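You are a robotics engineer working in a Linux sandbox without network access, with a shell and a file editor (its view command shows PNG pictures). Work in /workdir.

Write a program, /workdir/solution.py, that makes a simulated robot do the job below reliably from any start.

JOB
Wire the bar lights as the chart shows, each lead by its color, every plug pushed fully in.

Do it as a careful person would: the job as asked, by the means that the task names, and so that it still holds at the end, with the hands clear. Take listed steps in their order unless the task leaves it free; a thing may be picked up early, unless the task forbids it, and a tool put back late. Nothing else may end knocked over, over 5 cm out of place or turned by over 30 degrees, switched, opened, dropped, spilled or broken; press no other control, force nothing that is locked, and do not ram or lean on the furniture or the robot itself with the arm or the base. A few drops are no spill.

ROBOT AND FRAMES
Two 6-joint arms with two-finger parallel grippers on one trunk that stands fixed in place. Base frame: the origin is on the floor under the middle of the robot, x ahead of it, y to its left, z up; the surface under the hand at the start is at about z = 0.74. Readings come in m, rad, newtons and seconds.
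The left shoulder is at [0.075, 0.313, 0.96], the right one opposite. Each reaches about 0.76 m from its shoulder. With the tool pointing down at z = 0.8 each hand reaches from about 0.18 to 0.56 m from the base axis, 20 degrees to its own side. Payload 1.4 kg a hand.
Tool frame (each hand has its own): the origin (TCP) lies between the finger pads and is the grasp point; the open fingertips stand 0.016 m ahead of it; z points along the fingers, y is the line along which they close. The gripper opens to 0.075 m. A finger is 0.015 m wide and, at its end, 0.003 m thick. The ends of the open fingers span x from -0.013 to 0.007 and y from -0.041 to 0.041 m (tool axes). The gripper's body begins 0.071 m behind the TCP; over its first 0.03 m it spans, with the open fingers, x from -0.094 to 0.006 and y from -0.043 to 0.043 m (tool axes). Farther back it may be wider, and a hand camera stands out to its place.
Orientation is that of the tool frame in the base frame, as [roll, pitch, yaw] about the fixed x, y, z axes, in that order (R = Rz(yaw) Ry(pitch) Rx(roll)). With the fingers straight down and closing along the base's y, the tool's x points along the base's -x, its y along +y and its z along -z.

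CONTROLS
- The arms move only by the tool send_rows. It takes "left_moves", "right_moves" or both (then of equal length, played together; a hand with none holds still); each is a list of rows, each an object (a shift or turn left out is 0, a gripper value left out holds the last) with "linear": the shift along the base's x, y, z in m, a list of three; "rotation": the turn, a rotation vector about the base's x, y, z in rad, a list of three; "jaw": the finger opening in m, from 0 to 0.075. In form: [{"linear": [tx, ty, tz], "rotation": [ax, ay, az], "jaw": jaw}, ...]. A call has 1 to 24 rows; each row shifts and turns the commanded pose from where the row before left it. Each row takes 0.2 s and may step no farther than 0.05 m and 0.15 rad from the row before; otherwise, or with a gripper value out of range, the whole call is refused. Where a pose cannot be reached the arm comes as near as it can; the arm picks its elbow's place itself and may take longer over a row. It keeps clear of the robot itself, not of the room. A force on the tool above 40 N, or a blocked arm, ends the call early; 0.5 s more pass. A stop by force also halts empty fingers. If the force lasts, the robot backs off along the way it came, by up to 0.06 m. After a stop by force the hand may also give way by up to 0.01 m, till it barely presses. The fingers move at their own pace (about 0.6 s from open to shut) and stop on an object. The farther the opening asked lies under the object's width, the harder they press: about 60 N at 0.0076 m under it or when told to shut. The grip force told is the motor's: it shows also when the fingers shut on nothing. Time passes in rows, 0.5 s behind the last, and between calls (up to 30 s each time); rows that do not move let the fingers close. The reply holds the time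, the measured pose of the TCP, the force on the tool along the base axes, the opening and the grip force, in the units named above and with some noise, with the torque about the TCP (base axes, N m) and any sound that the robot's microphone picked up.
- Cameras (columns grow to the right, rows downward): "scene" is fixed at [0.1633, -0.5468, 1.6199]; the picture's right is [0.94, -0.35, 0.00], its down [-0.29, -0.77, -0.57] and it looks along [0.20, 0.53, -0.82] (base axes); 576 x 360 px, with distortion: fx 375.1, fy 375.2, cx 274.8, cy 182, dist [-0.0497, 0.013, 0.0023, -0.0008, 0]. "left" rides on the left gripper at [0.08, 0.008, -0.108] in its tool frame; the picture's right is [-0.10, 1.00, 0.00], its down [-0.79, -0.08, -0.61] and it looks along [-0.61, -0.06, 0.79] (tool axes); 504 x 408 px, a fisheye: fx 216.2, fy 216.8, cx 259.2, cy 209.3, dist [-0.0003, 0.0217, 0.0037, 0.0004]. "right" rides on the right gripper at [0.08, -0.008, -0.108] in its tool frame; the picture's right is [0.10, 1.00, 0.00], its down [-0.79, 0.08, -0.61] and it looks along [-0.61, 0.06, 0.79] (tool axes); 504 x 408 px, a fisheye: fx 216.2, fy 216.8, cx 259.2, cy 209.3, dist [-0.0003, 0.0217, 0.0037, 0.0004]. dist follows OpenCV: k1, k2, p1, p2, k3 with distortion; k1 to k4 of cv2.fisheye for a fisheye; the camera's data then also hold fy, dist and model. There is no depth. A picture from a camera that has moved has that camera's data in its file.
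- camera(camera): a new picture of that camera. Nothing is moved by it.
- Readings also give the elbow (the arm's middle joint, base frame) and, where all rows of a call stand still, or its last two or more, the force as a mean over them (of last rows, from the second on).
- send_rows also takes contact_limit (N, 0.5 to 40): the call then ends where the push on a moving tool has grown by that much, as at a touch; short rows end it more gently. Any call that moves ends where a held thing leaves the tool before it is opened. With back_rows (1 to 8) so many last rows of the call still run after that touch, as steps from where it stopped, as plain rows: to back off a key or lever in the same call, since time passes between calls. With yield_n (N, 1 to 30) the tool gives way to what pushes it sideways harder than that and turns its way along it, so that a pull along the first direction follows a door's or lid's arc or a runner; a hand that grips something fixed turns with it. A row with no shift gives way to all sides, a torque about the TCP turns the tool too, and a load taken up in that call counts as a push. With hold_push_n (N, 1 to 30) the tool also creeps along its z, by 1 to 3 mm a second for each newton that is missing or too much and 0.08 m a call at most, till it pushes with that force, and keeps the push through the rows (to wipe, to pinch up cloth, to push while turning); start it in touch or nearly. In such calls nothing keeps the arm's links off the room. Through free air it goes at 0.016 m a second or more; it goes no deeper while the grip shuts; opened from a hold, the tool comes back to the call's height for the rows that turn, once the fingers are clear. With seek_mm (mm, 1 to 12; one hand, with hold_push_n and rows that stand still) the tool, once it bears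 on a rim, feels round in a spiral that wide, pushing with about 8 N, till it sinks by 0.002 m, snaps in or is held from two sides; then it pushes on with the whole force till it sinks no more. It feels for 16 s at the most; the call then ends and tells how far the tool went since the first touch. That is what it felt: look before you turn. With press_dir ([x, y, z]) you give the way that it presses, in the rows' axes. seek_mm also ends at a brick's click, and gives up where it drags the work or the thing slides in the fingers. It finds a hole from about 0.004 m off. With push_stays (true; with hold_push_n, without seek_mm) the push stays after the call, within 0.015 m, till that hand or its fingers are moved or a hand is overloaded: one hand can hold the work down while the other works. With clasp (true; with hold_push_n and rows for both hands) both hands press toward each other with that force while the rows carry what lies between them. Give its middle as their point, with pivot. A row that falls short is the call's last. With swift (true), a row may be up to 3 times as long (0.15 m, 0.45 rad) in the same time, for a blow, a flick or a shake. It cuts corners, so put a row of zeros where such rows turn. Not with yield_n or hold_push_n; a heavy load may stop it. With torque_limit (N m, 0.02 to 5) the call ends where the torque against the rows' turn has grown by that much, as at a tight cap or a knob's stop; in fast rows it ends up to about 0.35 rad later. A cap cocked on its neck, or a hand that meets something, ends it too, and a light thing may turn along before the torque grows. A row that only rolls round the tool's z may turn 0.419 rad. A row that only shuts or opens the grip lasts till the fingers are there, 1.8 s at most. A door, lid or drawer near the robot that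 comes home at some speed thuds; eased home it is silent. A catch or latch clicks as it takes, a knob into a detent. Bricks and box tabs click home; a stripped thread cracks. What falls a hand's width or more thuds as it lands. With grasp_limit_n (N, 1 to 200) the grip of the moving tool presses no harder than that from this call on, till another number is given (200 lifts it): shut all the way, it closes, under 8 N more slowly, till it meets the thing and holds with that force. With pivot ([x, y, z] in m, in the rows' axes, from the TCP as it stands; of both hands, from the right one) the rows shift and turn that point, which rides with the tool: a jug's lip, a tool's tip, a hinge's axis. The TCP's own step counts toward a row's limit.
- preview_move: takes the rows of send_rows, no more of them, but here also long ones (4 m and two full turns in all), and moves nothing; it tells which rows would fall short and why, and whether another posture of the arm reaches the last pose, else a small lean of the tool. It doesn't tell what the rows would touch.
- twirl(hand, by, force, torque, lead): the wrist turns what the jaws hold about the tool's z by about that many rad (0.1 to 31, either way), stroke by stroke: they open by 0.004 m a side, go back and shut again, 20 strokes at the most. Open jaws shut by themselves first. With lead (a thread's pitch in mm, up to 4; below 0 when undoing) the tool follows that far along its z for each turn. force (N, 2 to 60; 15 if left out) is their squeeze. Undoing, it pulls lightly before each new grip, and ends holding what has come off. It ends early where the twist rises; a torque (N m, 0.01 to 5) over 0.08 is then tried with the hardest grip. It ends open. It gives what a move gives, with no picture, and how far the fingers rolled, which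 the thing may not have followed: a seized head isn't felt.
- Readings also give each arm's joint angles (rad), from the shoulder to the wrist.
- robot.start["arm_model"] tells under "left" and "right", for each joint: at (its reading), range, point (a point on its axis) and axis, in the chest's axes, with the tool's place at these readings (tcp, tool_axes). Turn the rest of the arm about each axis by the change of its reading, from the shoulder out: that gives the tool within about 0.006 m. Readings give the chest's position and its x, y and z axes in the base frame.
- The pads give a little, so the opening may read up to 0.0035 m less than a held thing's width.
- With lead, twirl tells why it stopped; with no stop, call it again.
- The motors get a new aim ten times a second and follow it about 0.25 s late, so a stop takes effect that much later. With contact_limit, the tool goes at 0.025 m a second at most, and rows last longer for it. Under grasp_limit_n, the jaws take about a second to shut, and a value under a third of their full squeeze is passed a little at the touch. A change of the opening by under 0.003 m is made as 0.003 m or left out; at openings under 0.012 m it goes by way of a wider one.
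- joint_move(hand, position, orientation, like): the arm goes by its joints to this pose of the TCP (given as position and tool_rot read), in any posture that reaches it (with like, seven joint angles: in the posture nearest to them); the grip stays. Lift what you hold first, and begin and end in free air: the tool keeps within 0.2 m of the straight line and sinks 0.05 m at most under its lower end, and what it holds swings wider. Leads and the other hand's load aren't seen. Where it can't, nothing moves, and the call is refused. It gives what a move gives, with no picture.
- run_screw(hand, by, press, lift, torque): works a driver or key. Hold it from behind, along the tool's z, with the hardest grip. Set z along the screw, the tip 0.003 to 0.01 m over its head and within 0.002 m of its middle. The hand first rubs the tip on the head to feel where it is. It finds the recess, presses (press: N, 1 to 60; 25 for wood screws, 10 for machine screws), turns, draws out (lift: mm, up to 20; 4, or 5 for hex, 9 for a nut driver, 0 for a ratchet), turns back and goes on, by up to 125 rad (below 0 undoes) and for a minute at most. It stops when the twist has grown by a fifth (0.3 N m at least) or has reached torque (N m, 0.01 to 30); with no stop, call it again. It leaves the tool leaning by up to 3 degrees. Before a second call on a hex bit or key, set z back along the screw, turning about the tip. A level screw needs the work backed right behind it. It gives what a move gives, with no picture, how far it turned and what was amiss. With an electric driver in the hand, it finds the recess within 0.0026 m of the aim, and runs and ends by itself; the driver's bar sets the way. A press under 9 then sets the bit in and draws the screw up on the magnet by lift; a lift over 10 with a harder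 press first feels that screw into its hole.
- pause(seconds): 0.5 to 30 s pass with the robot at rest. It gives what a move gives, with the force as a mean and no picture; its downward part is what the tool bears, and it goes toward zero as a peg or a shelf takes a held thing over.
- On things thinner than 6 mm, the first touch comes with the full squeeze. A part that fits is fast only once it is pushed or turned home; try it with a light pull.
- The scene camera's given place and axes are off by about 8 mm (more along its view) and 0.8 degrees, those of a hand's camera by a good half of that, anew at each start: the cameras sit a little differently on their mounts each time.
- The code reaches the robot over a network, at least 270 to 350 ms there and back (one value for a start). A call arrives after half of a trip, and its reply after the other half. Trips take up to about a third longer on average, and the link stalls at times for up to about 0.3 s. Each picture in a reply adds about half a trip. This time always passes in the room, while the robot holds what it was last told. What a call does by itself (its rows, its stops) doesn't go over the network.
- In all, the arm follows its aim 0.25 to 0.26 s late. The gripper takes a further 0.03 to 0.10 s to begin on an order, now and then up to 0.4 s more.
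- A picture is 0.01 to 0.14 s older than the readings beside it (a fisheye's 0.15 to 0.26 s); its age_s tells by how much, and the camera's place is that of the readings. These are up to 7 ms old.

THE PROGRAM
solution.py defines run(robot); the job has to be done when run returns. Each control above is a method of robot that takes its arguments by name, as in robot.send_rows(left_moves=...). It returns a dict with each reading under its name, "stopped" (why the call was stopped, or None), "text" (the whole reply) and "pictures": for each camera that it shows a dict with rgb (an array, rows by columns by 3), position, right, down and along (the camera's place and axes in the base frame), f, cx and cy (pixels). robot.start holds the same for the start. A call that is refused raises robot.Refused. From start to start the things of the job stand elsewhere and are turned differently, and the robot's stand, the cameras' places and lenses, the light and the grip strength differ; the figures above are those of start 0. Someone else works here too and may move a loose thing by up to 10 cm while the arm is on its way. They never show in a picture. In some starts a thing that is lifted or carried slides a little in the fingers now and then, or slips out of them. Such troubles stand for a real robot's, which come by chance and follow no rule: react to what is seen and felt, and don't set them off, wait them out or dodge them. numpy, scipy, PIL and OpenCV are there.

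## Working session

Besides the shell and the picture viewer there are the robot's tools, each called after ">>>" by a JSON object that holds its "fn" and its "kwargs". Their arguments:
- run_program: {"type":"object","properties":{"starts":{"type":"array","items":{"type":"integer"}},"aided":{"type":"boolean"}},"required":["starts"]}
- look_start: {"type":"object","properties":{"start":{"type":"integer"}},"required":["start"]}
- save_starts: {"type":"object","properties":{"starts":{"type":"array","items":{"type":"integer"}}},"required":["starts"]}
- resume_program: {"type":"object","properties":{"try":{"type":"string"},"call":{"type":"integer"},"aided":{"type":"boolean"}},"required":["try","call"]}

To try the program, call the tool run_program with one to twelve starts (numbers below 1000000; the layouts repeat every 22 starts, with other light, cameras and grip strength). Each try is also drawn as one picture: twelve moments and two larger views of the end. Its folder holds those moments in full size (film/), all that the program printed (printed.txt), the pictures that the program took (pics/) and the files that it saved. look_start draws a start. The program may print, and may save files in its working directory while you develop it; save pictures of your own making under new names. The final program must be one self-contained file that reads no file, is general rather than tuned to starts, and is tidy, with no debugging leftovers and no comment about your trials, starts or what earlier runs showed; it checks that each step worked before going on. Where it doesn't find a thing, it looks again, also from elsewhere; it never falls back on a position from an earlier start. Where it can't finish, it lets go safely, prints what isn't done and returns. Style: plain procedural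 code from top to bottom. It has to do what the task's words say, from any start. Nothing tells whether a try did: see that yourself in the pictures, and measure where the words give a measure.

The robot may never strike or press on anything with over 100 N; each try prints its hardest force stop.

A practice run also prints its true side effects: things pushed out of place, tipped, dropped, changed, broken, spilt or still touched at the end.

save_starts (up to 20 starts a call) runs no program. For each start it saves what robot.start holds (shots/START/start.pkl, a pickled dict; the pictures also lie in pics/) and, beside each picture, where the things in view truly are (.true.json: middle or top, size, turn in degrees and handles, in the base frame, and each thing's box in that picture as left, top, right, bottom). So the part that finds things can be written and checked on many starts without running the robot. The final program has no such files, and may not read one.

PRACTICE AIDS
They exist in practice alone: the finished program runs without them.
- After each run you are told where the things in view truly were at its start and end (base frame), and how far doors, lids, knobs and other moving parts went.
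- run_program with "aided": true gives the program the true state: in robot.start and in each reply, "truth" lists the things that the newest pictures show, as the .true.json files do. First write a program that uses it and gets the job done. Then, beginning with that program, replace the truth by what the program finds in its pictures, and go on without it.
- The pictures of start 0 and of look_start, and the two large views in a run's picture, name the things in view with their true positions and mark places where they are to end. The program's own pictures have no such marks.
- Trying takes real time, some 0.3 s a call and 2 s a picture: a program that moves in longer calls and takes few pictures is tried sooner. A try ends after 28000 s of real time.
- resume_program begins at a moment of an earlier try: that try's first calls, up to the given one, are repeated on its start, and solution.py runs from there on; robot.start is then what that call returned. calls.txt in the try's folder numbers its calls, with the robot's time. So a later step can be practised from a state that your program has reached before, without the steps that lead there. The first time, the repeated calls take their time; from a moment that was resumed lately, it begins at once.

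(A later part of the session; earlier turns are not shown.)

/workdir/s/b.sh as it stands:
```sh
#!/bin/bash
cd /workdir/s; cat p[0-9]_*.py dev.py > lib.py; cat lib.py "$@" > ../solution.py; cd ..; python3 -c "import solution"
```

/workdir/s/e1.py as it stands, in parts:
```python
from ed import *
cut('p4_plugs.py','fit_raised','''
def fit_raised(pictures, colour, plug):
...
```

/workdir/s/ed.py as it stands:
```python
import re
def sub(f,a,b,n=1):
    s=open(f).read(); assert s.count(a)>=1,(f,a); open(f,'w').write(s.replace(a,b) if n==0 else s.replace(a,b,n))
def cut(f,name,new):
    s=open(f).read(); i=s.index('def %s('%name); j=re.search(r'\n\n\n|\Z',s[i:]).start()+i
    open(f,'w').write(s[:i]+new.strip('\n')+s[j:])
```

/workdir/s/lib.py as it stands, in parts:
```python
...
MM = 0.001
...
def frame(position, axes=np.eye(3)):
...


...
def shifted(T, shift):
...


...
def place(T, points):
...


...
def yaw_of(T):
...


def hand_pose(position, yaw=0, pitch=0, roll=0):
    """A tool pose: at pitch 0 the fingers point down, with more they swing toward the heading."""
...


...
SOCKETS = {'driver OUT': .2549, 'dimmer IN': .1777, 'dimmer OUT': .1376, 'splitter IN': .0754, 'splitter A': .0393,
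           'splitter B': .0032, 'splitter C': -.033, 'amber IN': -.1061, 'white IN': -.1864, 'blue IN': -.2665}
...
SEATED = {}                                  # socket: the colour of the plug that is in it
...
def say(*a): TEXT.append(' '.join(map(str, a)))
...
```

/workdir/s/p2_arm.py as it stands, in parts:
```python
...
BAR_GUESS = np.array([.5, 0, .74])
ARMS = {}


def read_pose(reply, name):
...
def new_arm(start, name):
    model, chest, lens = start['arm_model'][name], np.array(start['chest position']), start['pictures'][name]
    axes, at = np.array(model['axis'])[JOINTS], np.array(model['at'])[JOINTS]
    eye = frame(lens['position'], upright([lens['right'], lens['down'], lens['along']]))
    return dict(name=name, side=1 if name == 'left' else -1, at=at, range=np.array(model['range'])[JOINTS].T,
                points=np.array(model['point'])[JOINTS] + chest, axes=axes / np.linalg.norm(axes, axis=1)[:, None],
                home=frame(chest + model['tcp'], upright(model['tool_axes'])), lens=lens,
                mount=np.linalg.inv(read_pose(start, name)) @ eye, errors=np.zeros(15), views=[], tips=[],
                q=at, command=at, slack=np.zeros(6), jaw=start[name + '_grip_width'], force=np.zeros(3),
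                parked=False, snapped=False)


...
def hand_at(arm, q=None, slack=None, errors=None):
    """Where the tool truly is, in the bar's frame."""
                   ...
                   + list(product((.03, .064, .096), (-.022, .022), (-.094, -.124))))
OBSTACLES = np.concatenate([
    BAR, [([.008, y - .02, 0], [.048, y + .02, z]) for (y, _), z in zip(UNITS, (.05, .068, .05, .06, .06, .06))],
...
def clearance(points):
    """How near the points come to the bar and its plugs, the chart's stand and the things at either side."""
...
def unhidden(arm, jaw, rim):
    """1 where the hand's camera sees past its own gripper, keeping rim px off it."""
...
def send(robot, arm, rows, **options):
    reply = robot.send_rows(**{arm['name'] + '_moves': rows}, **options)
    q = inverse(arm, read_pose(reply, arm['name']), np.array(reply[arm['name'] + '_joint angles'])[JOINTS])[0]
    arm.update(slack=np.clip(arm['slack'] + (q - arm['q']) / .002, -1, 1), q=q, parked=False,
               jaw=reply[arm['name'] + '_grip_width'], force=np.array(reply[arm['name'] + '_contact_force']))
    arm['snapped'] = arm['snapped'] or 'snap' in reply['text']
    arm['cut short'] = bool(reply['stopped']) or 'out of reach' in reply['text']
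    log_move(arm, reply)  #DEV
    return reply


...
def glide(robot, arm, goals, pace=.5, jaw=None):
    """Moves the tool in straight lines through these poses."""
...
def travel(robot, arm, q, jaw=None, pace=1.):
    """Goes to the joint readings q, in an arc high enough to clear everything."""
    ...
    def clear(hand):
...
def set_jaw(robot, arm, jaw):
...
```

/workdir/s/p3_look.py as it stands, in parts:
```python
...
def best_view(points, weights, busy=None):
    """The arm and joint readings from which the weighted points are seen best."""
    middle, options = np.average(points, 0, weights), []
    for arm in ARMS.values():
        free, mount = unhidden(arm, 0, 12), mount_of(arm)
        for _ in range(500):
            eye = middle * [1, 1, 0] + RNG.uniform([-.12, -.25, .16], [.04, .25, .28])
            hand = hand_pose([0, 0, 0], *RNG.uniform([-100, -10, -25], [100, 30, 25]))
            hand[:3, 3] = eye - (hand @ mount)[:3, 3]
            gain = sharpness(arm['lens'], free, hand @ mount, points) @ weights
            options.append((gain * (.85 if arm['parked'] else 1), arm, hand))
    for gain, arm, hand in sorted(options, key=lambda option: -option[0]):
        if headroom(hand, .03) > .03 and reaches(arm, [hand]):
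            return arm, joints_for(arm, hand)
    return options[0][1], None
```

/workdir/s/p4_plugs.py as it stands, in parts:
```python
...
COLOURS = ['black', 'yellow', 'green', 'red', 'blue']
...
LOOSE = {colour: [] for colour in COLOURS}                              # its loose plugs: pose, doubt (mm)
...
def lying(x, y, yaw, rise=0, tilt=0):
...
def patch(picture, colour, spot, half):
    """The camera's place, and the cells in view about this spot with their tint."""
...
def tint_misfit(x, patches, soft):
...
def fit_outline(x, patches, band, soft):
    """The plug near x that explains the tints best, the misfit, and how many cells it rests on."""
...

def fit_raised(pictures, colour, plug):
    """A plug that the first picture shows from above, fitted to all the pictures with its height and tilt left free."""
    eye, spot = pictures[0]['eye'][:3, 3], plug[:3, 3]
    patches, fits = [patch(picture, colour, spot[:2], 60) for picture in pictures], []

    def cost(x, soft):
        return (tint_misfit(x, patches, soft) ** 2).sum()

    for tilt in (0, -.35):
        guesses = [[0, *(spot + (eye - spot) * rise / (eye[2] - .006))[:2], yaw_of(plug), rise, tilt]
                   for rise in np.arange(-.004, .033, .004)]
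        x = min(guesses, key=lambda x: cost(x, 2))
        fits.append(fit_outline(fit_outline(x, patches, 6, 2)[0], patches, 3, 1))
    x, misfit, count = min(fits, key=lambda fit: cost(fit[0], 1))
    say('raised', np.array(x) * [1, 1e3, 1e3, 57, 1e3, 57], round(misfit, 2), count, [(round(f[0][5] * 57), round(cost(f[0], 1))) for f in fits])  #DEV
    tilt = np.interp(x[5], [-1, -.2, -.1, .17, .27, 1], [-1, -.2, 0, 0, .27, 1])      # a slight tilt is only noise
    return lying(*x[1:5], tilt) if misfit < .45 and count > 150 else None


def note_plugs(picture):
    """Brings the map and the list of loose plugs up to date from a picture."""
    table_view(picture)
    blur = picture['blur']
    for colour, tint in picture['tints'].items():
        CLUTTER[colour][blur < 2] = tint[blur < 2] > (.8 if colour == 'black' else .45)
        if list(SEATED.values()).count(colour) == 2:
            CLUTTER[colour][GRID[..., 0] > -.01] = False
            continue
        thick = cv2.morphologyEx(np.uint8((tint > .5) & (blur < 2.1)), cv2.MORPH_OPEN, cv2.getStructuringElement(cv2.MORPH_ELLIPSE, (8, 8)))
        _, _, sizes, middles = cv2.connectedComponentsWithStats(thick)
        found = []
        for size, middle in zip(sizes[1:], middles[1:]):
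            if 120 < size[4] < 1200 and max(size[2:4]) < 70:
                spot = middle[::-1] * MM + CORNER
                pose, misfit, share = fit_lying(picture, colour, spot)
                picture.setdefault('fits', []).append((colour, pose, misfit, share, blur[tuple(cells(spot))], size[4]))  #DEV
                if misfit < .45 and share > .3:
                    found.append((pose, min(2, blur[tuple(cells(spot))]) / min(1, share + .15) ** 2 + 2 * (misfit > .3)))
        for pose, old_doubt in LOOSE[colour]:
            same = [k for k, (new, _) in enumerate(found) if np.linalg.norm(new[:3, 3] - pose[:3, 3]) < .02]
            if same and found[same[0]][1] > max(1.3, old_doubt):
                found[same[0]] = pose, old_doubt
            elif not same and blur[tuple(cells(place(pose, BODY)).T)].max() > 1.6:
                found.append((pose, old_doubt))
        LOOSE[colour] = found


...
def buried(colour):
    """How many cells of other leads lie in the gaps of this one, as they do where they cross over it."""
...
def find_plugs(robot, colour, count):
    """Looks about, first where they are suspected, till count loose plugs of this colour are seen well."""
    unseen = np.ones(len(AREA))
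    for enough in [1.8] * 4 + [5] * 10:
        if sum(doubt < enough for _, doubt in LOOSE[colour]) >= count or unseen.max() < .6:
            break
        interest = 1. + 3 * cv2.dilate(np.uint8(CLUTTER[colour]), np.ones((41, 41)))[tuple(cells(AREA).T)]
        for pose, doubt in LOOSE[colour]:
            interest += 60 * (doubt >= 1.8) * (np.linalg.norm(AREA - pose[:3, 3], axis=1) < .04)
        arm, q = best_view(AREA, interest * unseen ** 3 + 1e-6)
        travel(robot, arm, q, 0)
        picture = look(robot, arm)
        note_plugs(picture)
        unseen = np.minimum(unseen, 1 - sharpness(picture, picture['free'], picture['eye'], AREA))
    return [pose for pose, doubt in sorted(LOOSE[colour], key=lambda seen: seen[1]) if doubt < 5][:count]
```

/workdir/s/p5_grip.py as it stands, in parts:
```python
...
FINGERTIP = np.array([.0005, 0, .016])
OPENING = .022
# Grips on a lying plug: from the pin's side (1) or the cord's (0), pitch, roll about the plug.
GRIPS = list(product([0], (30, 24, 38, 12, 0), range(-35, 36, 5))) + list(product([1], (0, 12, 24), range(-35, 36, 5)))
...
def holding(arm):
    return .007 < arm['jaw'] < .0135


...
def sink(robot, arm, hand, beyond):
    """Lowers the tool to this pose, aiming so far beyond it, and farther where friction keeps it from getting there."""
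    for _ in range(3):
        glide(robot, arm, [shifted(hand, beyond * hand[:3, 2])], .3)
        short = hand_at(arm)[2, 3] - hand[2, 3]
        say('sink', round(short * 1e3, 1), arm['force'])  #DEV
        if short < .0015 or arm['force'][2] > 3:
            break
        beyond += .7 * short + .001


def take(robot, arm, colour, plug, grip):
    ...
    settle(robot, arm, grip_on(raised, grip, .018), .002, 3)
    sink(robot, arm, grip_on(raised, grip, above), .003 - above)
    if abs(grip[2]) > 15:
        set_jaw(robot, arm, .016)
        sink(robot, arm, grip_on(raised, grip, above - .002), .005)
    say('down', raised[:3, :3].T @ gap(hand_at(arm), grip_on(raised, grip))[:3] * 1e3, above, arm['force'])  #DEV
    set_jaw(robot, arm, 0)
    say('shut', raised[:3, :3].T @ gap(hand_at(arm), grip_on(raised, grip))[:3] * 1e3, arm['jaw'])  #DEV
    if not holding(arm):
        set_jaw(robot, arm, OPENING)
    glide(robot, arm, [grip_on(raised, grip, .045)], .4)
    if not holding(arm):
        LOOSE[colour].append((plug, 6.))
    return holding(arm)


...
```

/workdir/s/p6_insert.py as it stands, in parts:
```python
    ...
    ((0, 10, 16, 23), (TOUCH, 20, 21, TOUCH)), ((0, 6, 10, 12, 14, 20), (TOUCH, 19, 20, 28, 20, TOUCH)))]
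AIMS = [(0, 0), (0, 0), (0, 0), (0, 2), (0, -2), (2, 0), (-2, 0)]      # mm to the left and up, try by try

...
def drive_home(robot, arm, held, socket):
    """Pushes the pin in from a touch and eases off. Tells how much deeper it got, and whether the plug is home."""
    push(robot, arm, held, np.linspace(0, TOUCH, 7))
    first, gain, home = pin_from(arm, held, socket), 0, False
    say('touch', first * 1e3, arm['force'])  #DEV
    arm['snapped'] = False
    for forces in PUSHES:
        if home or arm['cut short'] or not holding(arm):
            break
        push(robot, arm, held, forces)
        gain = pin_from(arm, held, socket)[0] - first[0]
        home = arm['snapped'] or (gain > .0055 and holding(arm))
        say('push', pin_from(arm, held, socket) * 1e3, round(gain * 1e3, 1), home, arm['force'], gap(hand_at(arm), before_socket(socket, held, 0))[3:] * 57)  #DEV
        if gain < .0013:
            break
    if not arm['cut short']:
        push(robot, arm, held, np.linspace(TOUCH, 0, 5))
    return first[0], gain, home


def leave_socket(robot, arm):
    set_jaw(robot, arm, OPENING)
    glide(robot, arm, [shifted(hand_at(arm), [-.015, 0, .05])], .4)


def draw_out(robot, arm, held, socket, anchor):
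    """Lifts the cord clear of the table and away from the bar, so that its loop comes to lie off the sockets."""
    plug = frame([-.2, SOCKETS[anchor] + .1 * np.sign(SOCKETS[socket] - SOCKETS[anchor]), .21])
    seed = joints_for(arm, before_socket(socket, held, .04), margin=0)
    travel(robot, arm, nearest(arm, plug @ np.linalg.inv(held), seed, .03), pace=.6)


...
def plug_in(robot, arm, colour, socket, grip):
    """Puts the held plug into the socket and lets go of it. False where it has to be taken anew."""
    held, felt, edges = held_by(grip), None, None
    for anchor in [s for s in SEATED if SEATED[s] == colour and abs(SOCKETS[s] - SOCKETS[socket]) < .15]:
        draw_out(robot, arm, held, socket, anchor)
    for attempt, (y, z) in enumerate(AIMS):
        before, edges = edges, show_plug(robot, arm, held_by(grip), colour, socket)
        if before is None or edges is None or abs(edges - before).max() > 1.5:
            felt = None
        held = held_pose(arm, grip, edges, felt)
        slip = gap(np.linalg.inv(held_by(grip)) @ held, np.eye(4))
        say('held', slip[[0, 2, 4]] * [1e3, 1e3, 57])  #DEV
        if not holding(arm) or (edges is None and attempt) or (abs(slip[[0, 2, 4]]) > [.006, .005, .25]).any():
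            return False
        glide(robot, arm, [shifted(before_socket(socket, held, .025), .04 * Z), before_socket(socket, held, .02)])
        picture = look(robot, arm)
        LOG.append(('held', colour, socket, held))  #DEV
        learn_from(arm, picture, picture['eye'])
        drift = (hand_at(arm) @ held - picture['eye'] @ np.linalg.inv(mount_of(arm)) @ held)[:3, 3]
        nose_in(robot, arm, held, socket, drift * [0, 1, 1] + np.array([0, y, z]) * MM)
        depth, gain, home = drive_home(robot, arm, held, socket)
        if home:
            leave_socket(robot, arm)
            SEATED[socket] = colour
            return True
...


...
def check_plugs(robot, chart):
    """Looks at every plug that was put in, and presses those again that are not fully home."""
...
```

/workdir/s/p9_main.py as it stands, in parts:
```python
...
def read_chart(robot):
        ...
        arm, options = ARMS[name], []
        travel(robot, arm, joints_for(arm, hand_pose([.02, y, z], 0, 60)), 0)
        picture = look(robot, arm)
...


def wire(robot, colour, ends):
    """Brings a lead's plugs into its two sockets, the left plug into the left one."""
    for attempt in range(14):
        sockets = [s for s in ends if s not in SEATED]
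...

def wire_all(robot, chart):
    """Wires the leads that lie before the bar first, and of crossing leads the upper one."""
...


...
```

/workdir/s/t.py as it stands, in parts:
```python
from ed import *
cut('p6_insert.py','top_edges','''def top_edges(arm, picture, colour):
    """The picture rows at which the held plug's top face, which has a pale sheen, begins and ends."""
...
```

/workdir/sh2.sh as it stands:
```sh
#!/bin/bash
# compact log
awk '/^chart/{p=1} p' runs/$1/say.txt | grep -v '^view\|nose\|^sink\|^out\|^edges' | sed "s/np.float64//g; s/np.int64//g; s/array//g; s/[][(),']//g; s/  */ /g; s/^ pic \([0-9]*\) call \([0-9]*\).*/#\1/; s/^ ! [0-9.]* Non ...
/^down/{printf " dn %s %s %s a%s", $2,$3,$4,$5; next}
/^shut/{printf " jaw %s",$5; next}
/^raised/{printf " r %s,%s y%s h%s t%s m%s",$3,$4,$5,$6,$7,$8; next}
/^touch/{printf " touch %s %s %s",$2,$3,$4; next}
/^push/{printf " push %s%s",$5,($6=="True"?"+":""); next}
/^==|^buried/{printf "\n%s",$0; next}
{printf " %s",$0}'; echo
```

```bash
cd /workdir/s; cat > e2.py <<'EOF'
from ed import *
cut('p4_plugs.py','fit_raised','''
def fit_raised(pictures, colour, plug):
    """A plug that the first picture shows from above, fitted to all the pictures with its height left free."""
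    eye, spot = pictures[0]['eye'][:3, 3], plug[:3, 3]
    patches = [patch(picture, colour, spot[:2], 60) for picture in pictures]
    guesses = [[0, *(spot + (eye - spot) * rise / (eye[2] - .006))[:2], yaw_of(plug), rise, 0] for rise in np.arange(-.004, .033, .004)]
    x = min(guesses, key=lambda x: (tint_misfit(x, patches, 2) ** 2).sum())
    x, misfit, count = fit_outline(fit_outline(x, patches, 6, 2)[0], patches, 3, 1)
    say('raised', np.array(x) * [1, 1e3, 1e3, 57, 1e3, 57], round(misfit, 2), count)  #DEV
    tilt = np.interp(x[5], [-1, -.2, -.1, .17, .27, 1], [-1, -.2, 0, 0, .27, 1])      # a slight tilt is only noise
    return lying(*x[1:4], max(x[4], -.002), tilt) if misfit < .45 and count > 150 else None
''')
# physical test of a detection
sub('p4_plugs.py',"if misfit < .45 and share > .3:","if misfit < .45 and share > .3 and clearance(place(pose, np.outer([-.023, 0, .02], X))) > -.001:")
sub('p4_plugs.py',"travel(robot, arm, q, 0)\n","travel(robot, arm, q, OPENING)\n")
sub('p3_look.py',"unhidden(arm, 0, 12)","unhidden(arm, OPENING, 12)")
sub('p5_grip.py',"OPENING = .022\n","")
sub('p2_arm.py',"OBSTACLES = np.concatenate([","OPENING = .022                               # the fingers' gap while they are empty\nOBSTACLES = np.concatenate([")
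sub('p5_grip.py',"return .007 < arm['jaw'] < .0135","return .007 < arm['jaw'] < .0165")
EOF
python3 e2.py; grep -n "OBSTACLES = " p*.py; ./b.sh; cd ..; ./sh2.sh 032_start15 | cut -c1-330 | head -30; ./sh2.sh 032_start14 | cut -c1-330 | head -30
```

```text
p2_arm.py:115:OBSTACLES = np.concatenate([
 chart 0.94 black black yellow yellow green red blue red green blue #28 #29 #30 #31 #32 #33
buried black 1 yellow 0 green 0 red 0 blue 0 black yellow
== black -126.8 155.9 83.0 0.1 left 1 0 0 -139.4 -222.8 -113.0 0.4 left 0 38 10 #34 #35 r -125.8,156.5 y82. h2. t-1.6 m0.21 dn 0.2 1.1 0.2 a0.0 jaw 0.0111 rest -121.4 124.7 51.0 #36 #37
== black -118.6 139.4 72.0 0.12 left 0 24 0 -137.4 -244.1 -108.0 0.42 left 0 38 10 #38 #39 r -119.2,138. y70.5 h2.2 t-0.8 m0.29 dn 0.5 -1.6 0.3 a0.0 jaw 0.0111 #40 held -0.4 -0.5 1.5 #41 touch 4. -0.1 0.1 !snap push 6.6+ #42 #43
== black -147.1 -67.4 -98.0 0.25 left 0 30 0 #44 #45 r -146.7,-69.6 y-97. h3.7 t0.6 m0.25 dn -0.3 -1.8 6.4 a0.003 jaw 0.0107 #46 held -3.8 -4.5 0.3 #47 touch 0.3 0.6 1.2 !snap push 6.3+ #48
buried yellow 18 green 0 red 0 blue 0 yellow
== yellow -22.4 276.4 72.0 0.14 left 0 0 -10 -161.8 -81.9 -111.0 0.16 left 0 30 0 #49 #50
== yellow -26.6 275.9 30.0 0.14 left 0 12 -30 -161.8 -81.9 -111.0 0.16 left 0 30 0 #51
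== yellow -26.6 273.8 31.0 0.14 None None -161.8 -81.9 -111.0 0.16 left 0 30 0 rake left 0.5 -0. -0.9 raked -9.3 -0.4 0.6 3.9 0.7 1.2
== yellow -170.5 -49.1 -90.0 0.19 left 0 30 0 -161.8 -81.9 -111.0 0.16 left 0 30 0 #52 DRIFT 1.1 1. 1. 1. 1.4 -0.7 #53 #54
== yellow -31.7 275.2 28.0 0.14 left 0 24 -35 -168.6 -46. -88.0 0.12 left 0 30 0 #55 #56 r -168.8,-45.5 y-89.2 h4. t4.3 m0.16 dn 0.8 0. 0.4 a0.0 jaw 0.0111 #57 held 0.2 0.4 -1.6 #58 touch 5.3 0.8 0.5 !snap push 6.5+ #59 #60
== yellow -34.3 280.9 24.0 0.14 left 0 30 -15 #61 dn 0.4 2. 0.5 a0.0 jaw 0.0107 #62 held -1.1 -1.9 14.  #63 touch 1. 0.9 -1.7 push 2.0 push 2.3 #64 held -1. -1.8 13.5 #65 touch 1. 1. -1.4 push 1.5 push 1.9 #66 held -1. -1.8 13.9 #67 touch 1.9 0.9 -1.8 push 1.0 #68 held -1.2 -1.6 13.5 #69 touch 2.2 0.9 -1.3 push 1.4 push 1.6 #70 
== yellow -66. 304.4 72.0 0.17 left 0 30 0 #77 #78 r -66.,304.8 y69.6 h0.6 t-4. m0.19 dn 0.6 -0.4 0.5 a0.0 jaw 0.0111 #79 held 1.2 1. 11.1 #80 touch 3.9 3.9 -3.8 push 0.7 #81 held -0.8 1.9 11.3 #82 touch 4. 0.6 0.9 !snap push 6.8+ #83
buried green 0 red 0 blue 0 
== green 186.6 266.5 78.0 5.97 left 0 30 -25 141.1 -112.5 -97.0 7.45 right 1 24 25 #84 #85 r 190.2,270.3 y82.4 h-7.2 t10.6 m0.21
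== green 188.3 269.4 78.0 5.97 left 0 30 -25 141.1 -112.5 -97.0 7.45 right 1 24 25 #86 dn 0.8 -2.7 -5.8 a0.0 jaw 0.0107 over 129.7 68.2 529.7 -95. -320. 0. 0.9 0.4 0.3 rest -87.6 18.7 57.0 #87 #88
== green -85.2 22. 60.0 0.02 left 0 30 0 -117.3 -339.7 -75.0 0.15 right 0 30 0 #89 #90 r -84.8,24.3 y58.9 h0. t3.4 m0.16 dn -1.1 -0.3 1.9 a0.0 jaw 0.0111 #91 held -0.3 -0.5 0.4 #92 touch 4.5 0.7 0.9 !snap push 6.7+ #93 #94
== green -139.3 -246.3 -75.0 0.06 right 0 30 0 #95 #96 r -138.9,-247.3 y-75.1 h2.1 t0.3 m0.2 dn 1.3 0.3 0.3 a0.0 jaw 0.0111 #97 held 0.3 0.6 -0.6 #98 touch 6.7 -0.8 -0.6 !snap push 6.3+ #99
buried red 0 blue 0 
== red 104.4 99.4 87.0 6.56 left 1 12 -15 98.7 -284.8 -91.0 2.79 right 0 38 15 #100
== red 104.4 99.4 87.0 6.56 left 1 12 -15 100.4 -284.2 -92.0 2.35 right 0 30 15 #101 #102 r 102.2,-285.1 y-91.9 h-4.2 t4.9 m0.2 dn 1.2 3.5 2.3 a0.0 jaw 0.0111 over 93.7 -79.9 522.5 -95. -350. 0. 0.7 0.7 0.3  ! 1062.3 None right hand out of reach approached as far as the arm can: row 12 row 12: joint 4 at its end 1 is at the shou
== red -81.7 -25.5 49.0 0.03 left 0 30 0 -115. -317.8 -27.0 0.21 right 0 30 0 #106 #107 r -82.1,-24.8 y47.8 h1.4 t-2.7 m0.18 dn 0.7 -1.2 0.7 a0.0 jaw 0.0111 #108 held 0.2 -0.1 5.7 #109 touch 5.5 0.7 0.6 !snap push 6.7+ #110 #111
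== red -124.3 -293.8 -74.0 0.19 right 0 30 0 #112 #113 r -123.7,-293.9 y-73.4 h1.1 t0.2 m0.19 dn 0.9 0.9 0.8 a0.0 jaw 0.0111 #114 held -0. -0.1 0.4 #115 touch 5.5 -0.4 -0.4 !snap push 6.8+ #116
buried blue 0 
== blue 117.5 204.9 91.0 4.21 left 1 24 -10 132.1 -178.5 -88.0 4.31 right 1 12 20 #117 #118 r 117.7,204.9 y87.6 h-2.1 t-4.9 m0.19 dn -1.6 -7.2 8.6 a0.0 jaw 0.0 #119
== blue 105.7 203.4 95.0 3.97 left 1 12 -10 132.1 -178.5 -88.0 4.31 right 1 12 20 #120 #121 r 106.1,203.9 y95.4 h-2.9 t-1.1 m0.2 dn -1.9 -1.2 0.1 a0.0 jaw 0.0111 over 113. 7.4 526.2 -95. -320. 0. 0.3 0.1 -0.9 rest -91.2 -40.2 73.0 #122 #123 #124 #125
== blue -88.4 -32.4 81.0 0.0 right 0 30 0 -132.2 -346.4 -55.0 0.08 right 0 30 0 #126 #127 r -90.5,-36.8 y79.2 h4.8 t-13.4 m0.21 dn 1.3 -0.9 -2.2 a0.0 jaw 0.0111 #128 held 1.5 1.9 3.6 #129 touch 5.9 -0.8 -0.3 !snap push 7.0+ #130 #131
== blue -134.8 -296.1 -78.0 0.03 right 0 30 0 #132 #133 r -134.,-296.8 y-78.1 h1.3 t2.3 m0.17 dn -0.3 -1.4 1.2 a0.0 jaw 0.0111 #134 held -0. -0.2 1.3 #135 touch 5.4 -0.6 -0.9 !snap push 6.2+ #136 #137 #138 #139
 chart 0.93 black black yellow yellow green red blue red green blue #28 #29 #30 #31
buried black 117 yellow 0 green 0 red 0 blue 0 black yellow
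== yellow -126.1 225.3 100.0 0.09 left 0 24 5 -56.9 -151.3 -86.0 0.23 left 0 30 0 #32 #33 r -127.,225.1 y98.7 h1.2 t4.4 m0.17 dn 0.3 0. 0.1 a0.0 jaw 0.0111 #34 held 0.1 0.2 -1.  #35 touch 4.4 -0.1 0.4 !snap push 6.8+ #36 #37
== yellow -59. -140.7 -63.0 0.22 left 0 30 0 #38 #39 r -59.3,-140.1 y-63.6 h0.6 t4. m0.16 dn 1.3 0.7 -0. a0.0 jaw 0.0109 #40 held 1. 0.6 14.2 #41 touch 5.5 1.2 -5.3 push 2.0 push 2.5 #42 held 1. 0.6 13.4 #43 touch 6.3 0.3 -3. push 1.0 #44 held -3.3 2.6 13.8 #45 touch 2.5 0.1 -2.3 push 1.4 push 1.4 #46 held -3.3 2.9 13.4 #47 touc
== yellow -60.8 -139.4 -67.0 0.21 left 0 30 0 #55 #56 r -62.5,-137.7 y-63. h2.3 t-0.3 m0.17 dn 1.2 1. -2.1 a0.0 jaw 0.0111 #57 held 1.1 0.9 7.4 #58 touch 3.4 1.1 -2.8 push 0.4 #59 held -0.5 1.5 7.3 #60 touch 4.6 0.1 0.7 !snap push 6.1+ #61
buried black 106 green 0 red 0 blue 0 black
== black -73.5 223.9 77.0 0.03 left 0 30 0 -175.9 -123. -99.0 0.3 left 0 30 0 #62
== black -47.9 258.6 57.0 0.0 left 0 30 0 -175.9 -123. -99.0 0.3 left 0 30 0 #63 #64 r -47.7,258.4 y56.2 h0.8 t-0.7 m0.25 dn 2. 0. -0.6 a0.0 jaw 0.0109 #65 held -0.3 -0.6 2.2 #66 touch 3.9 0.2 -0.1 !snap push 7.5+ #67 #68
== black -183.7 -55. -101.0 0.23 left 0 30 0 #69 #70 r -182.6,-53.6 y-100.1 h0.8 t17.2 m0.3 dn 1. -0.4 3.3 a0.0 jaw 0.0106 #71 held -1.5 -2.4 15.  rest -136.6 -53.5 -98.0 #72 #73 #74 #75
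== black -138. -55.8 -35.0 0.23 left 0 30 0 #76
== black -135.2 -48.5 -70.0 0.23 left 0 30 0 #77 #78 r -136.,-48.8 y-63.9 h8.1 t-29.8 m0.36 dn 1.6 -0.4 -4.2 a0.0 jaw 0.0111 #79 held 2.4 2.9 2.5 #80 touch 7.8 -0.1 -1.8 !snap push 7.5+ #81
buried green 0 red 0 blue 0 
== green 176.7 265.5 79.0 5.97 left 0 30 -25 123.4 -112.6 -100.0 6.55 right 1 24 20 #82 dn 3.6 -5.1 -5.1 a0.0 jaw 0.0108 over 129.7 64.7 531.6 -95. -350. 0. 0.8 0.4 0.3 rest -68.5 -11.9 66.0 #83 #84
== green -64.7 -12. 66.0 0.05 left 0 30 0 -112.7 -366.3 -71.0 0.18 right 0 30 0 #85 #86 r -64.2,-11.1 y65.8 h-2.5 t11.7 m0.19 dn 1.1 1.5 1.9 a0.0 jaw 0.0111 #87 held -0.4 -0.6 0.4 #88 touch 5.5 -0.4 -0.7 !snap push 7.0+ #89 #90
== green -137.7 -242.3 -71.0 0.06 right 0 30 0 #91 #92 r -136.6,-242.2 y-71.7 h1.5 t3.9 m0.17 dn 0.7 -1.7 1.1 a0.0 jaw 0.0109 #93 held 0.2 0.2 0.2 #94 touch 2.7 -0.1 3.2 push 0.2 #95 held -0.7 0.8 -0.5 #96 touch 5.2 -0.2 0.3 !snap push 6.3+ #97
buried red 0 blue 0 
== red 131.6 126.7 76.0 5.07 left 1 0 -20 141.2 -255.2 -86.0 4.31 right 1 12 20 #98 #99 r 143.1,-256.2 y-84.8 h-2.8 t-2.6 m0.27 dn -0.9 3.8 -1.8 a0.0 jaw 0.012 over 127.6 -60.7 518.4 -95. -350. 0. -0.2 1. -0.1  ! 1027.5 None right hand out of reach approached as far as the arm can: row 24 row 24: joint 4 at its end 1 is at the s
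== red -79.1 -17.1 75.0 0.02 right 0 30 0 -69.7 -362.1 -119.0 0.26 right 1 0 0 #102 #103 r -78.2,-15.7 y75.6 h-0.5 t-0.6 m0.19 dn 0.1 0.1 1.9 a0.0 jaw 0.0109 #104 held 0.2 0.5 -2.2 #105 touch 5.9 -0.3 0. !snap push 6.5+ #106 #107
== red -77.8 -314.2 -66.0 0.21 right 0 30 0 #108 #109 r -78.7,-313.3 y-65.5 h1.1 t-0.2 m0.2 dn 1. 0.2 0.4 a0.0 jaw 0.0111 #110 held -0.2 0.1 -2.4 #111 touch 5.1 -0.4 0.2 !snap push 6.8+ #112
buried blue 0 
== blue 94.3 187.5 92.0 5.21 left 1 12 -10 124.2 -194. -84.0 4.07 right 1 0 20 #113 #114 r 118.8,-197.2 y-84. h4.9 t-7.4 m0.16 dn 1.1 3.7 -5.2 a0.0 jaw 0.0113 over 95.3 -1.8 536.9 -95. -350. 0. -0.1 1. -0.   ! 1215.9 None right hand out of reach approached as far as the arm can: row 4 row 4: joint 4 at its end 1 is at the should
== blue -77.2 -45.7 83.0 0.01 right 0 30 0 27.8 -346.9 -135.0 0.08 right 1 12 0 #119 #120 r -76.,-44. y91.6 h6.3 t-25.8 m0.26 dn 2.6 2.2 -3.1 a0.0 jaw 0.0111 #121 held 1.8 2.3 3.4 #122 touch 10.4 -0.5 -1.5 !snap push 7.2+ #123 #124
== blue 100.3 -281.7 -86.0 0.02 right 1 0 10 #125
== blue 94.1 -283.7 -47.0 0.02 right 0 0 20 #126 #127 r 94.6,-282.8 y-51.5 h7.6 t-40.7 m0.27 dn 0.4 4.2 -4.2 a0.0 jaw 0.0111 rest -48.7 -321.6 -90.0 #128
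== blue -48.7 -330.7 -54.0 0.06 right 0 30 0 #129 #130 r -47.3,-330.8 y-53.9 h-1.8 t8.1 m0.18 dn -0.8 0.2 2.7 a0.0 jaw 0.0111 #131 held 0.3 0.5 -0.7 #132 touch 5.7 0.3 -0.2 !snap push 6.3+ #133 #134 #135 #136
```

```bash
cd /workdir/s; cat > e3.py <<'EOF'
from ed import *
# sounds
sub('p2_arm.py',"ARMS = {}\n","ARMS = {}\nHEARD = set()                                          # the snap of a plug going home, the pop of one coming out\n")
sub('p2_arm.py',",\n                parked=False, snapped=False)",", parked=False)")
sub('p2_arm.py',"    arm['snapped'] = arm['snapped'] or 'snap' in reply['text']\n","    HEARD.update(sound for sound in ('snap', 'pop') if sound in reply['text'])\n")
sub('p6_insert.py',"    arm['snapped'] = False\n","    HEARD.discard('snap')\n")
sub('p6_insert.py',"home = arm['snapped'] or","home = 'snap' in HEARD or")
sub('p6_insert.py',"        if gain < .0013:\n            break","        if gain < .0023:\n            break")
sub('p6_insert.py',"AIMS = [(0, 0), (0, 0), (0, 0), (0, 2), (0, -2), (2, 0), (-2, 0)]      # mm to the left and up, try by try","AIMS = [0, 0, .0015, -.0015]   # how far above the socket's middle the pin is aimed, try by try")
sub('p6_insert.py',"for attempt, (y, z) in enumerate(AIMS):","for attempt, up in enumerate(AIMS):")
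sub('p6_insert.py',"np.array([0, y, z]) * MM","up * Z")
sub('p6_insert.py',"[.006, .005, .25]","[.006, .005, .22 if attempt else .3]")
sub('p6_insert.py',"    glide(robot, arm, [shifted(hand_at(arm), [-.015, 0, .05])], .4)\n","    for shift in ([-.015, 0, .05], [0, 0, .03]):\n        glide(robot, arm, [shifted(hand_at(arm), shift)], .4)\n")
sub('p6_insert.py',"plug = frame([-.2, SOCKETS[anchor]","plug = frame([-.18, SOCKETS[anchor]")
# take: a wide grip on a crowded plug has caught a cord with it
sub('p5_grip.py',"    if not holding(arm):\n        set_jaw(robot, arm, OPENING)\n","    if not holding(arm) or (above and arm['jaw'] > .0135):      # missed, or another cord is caught too\n        set_jaw(robot, arm, OPENING)\n")
sub('p9_main.py',"hand_pose([.02, y, z], 0, 60)), 0)","hand_pose([.02, y, z], 0, 60)), OPENING)")
cut('p9_main.py','wire_all','''
def covered(colour, ends):
    """How many loose plugs of other leads this lead's loop would come to lie on."""
    low, high = sorted(SOCKETS[socket] for socket in ends)
    return sum(plug[0, 3] < 0 and low - .03 < plug[1, 3] < high + .04
               for other in COLOURS if other != colour for plug, _ in LOOSE[other])


def next_lead(robot, waiting, ends):
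    """Leads before the bar come first, of crossing leads the upper one, and else one that will not cover a plug."""
    front = [colour for colour in waiting
             if any(plug[0, 3] < 0 for plug in find_plugs(robot, colour, sum(s not in SEATED for s in ends[colour])))]
    say('buried', [(c, buried(c), covered(c, ends[c])) for c in waiting], front)  #DEV
    return min(front or waiting, key=lambda colour: (max(12, buried(colour)), covered(colour, ends[colour])))


def wire_all(robot, chart):
    """Wires lead after lead. One that gives trouble, or is pulled out again, gets up to three turns."""
    ends = {colour: [socket for socket in chart if chart[socket] == colour] for colour in COLOURS}
    setbacks = dict.fromkeys(COLOURS, 0)
    for _ in range(12):
        waiting = [colour for colour in COLOURS if setbacks[colour] < 3 and not all(s in SEATED for s in ends[colour])]
        if not waiting:
            break
        fewest = min(setbacks[colour] for colour in waiting)
        colour = next_lead(robot, [colour for colour in waiting if setbacks[colour] == fewest], ends)
        setbacks[colour] += not wire(robot, colour, ends[colour])
        if 'pop' in HEARD or len(waiting) == 1:
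            HEARD.clear()
            check_plugs(robot, chart)
''')
sub('p9_main.py',"""    for _ in range(3):
        if chart and len(SEATED) < len(SOCKETS):
            wire_all(robot, chart)
            check_plugs(robot, chart)
""","""    if chart:
        wire_all(robot, chart)
""")
sub('p9_main.py',"for attempt in range(14):","for _ in range(10):")
EOF
python3 e3.py; ./b.sh; grep -n "snapped" p*.py
```

```text
(no output)
```

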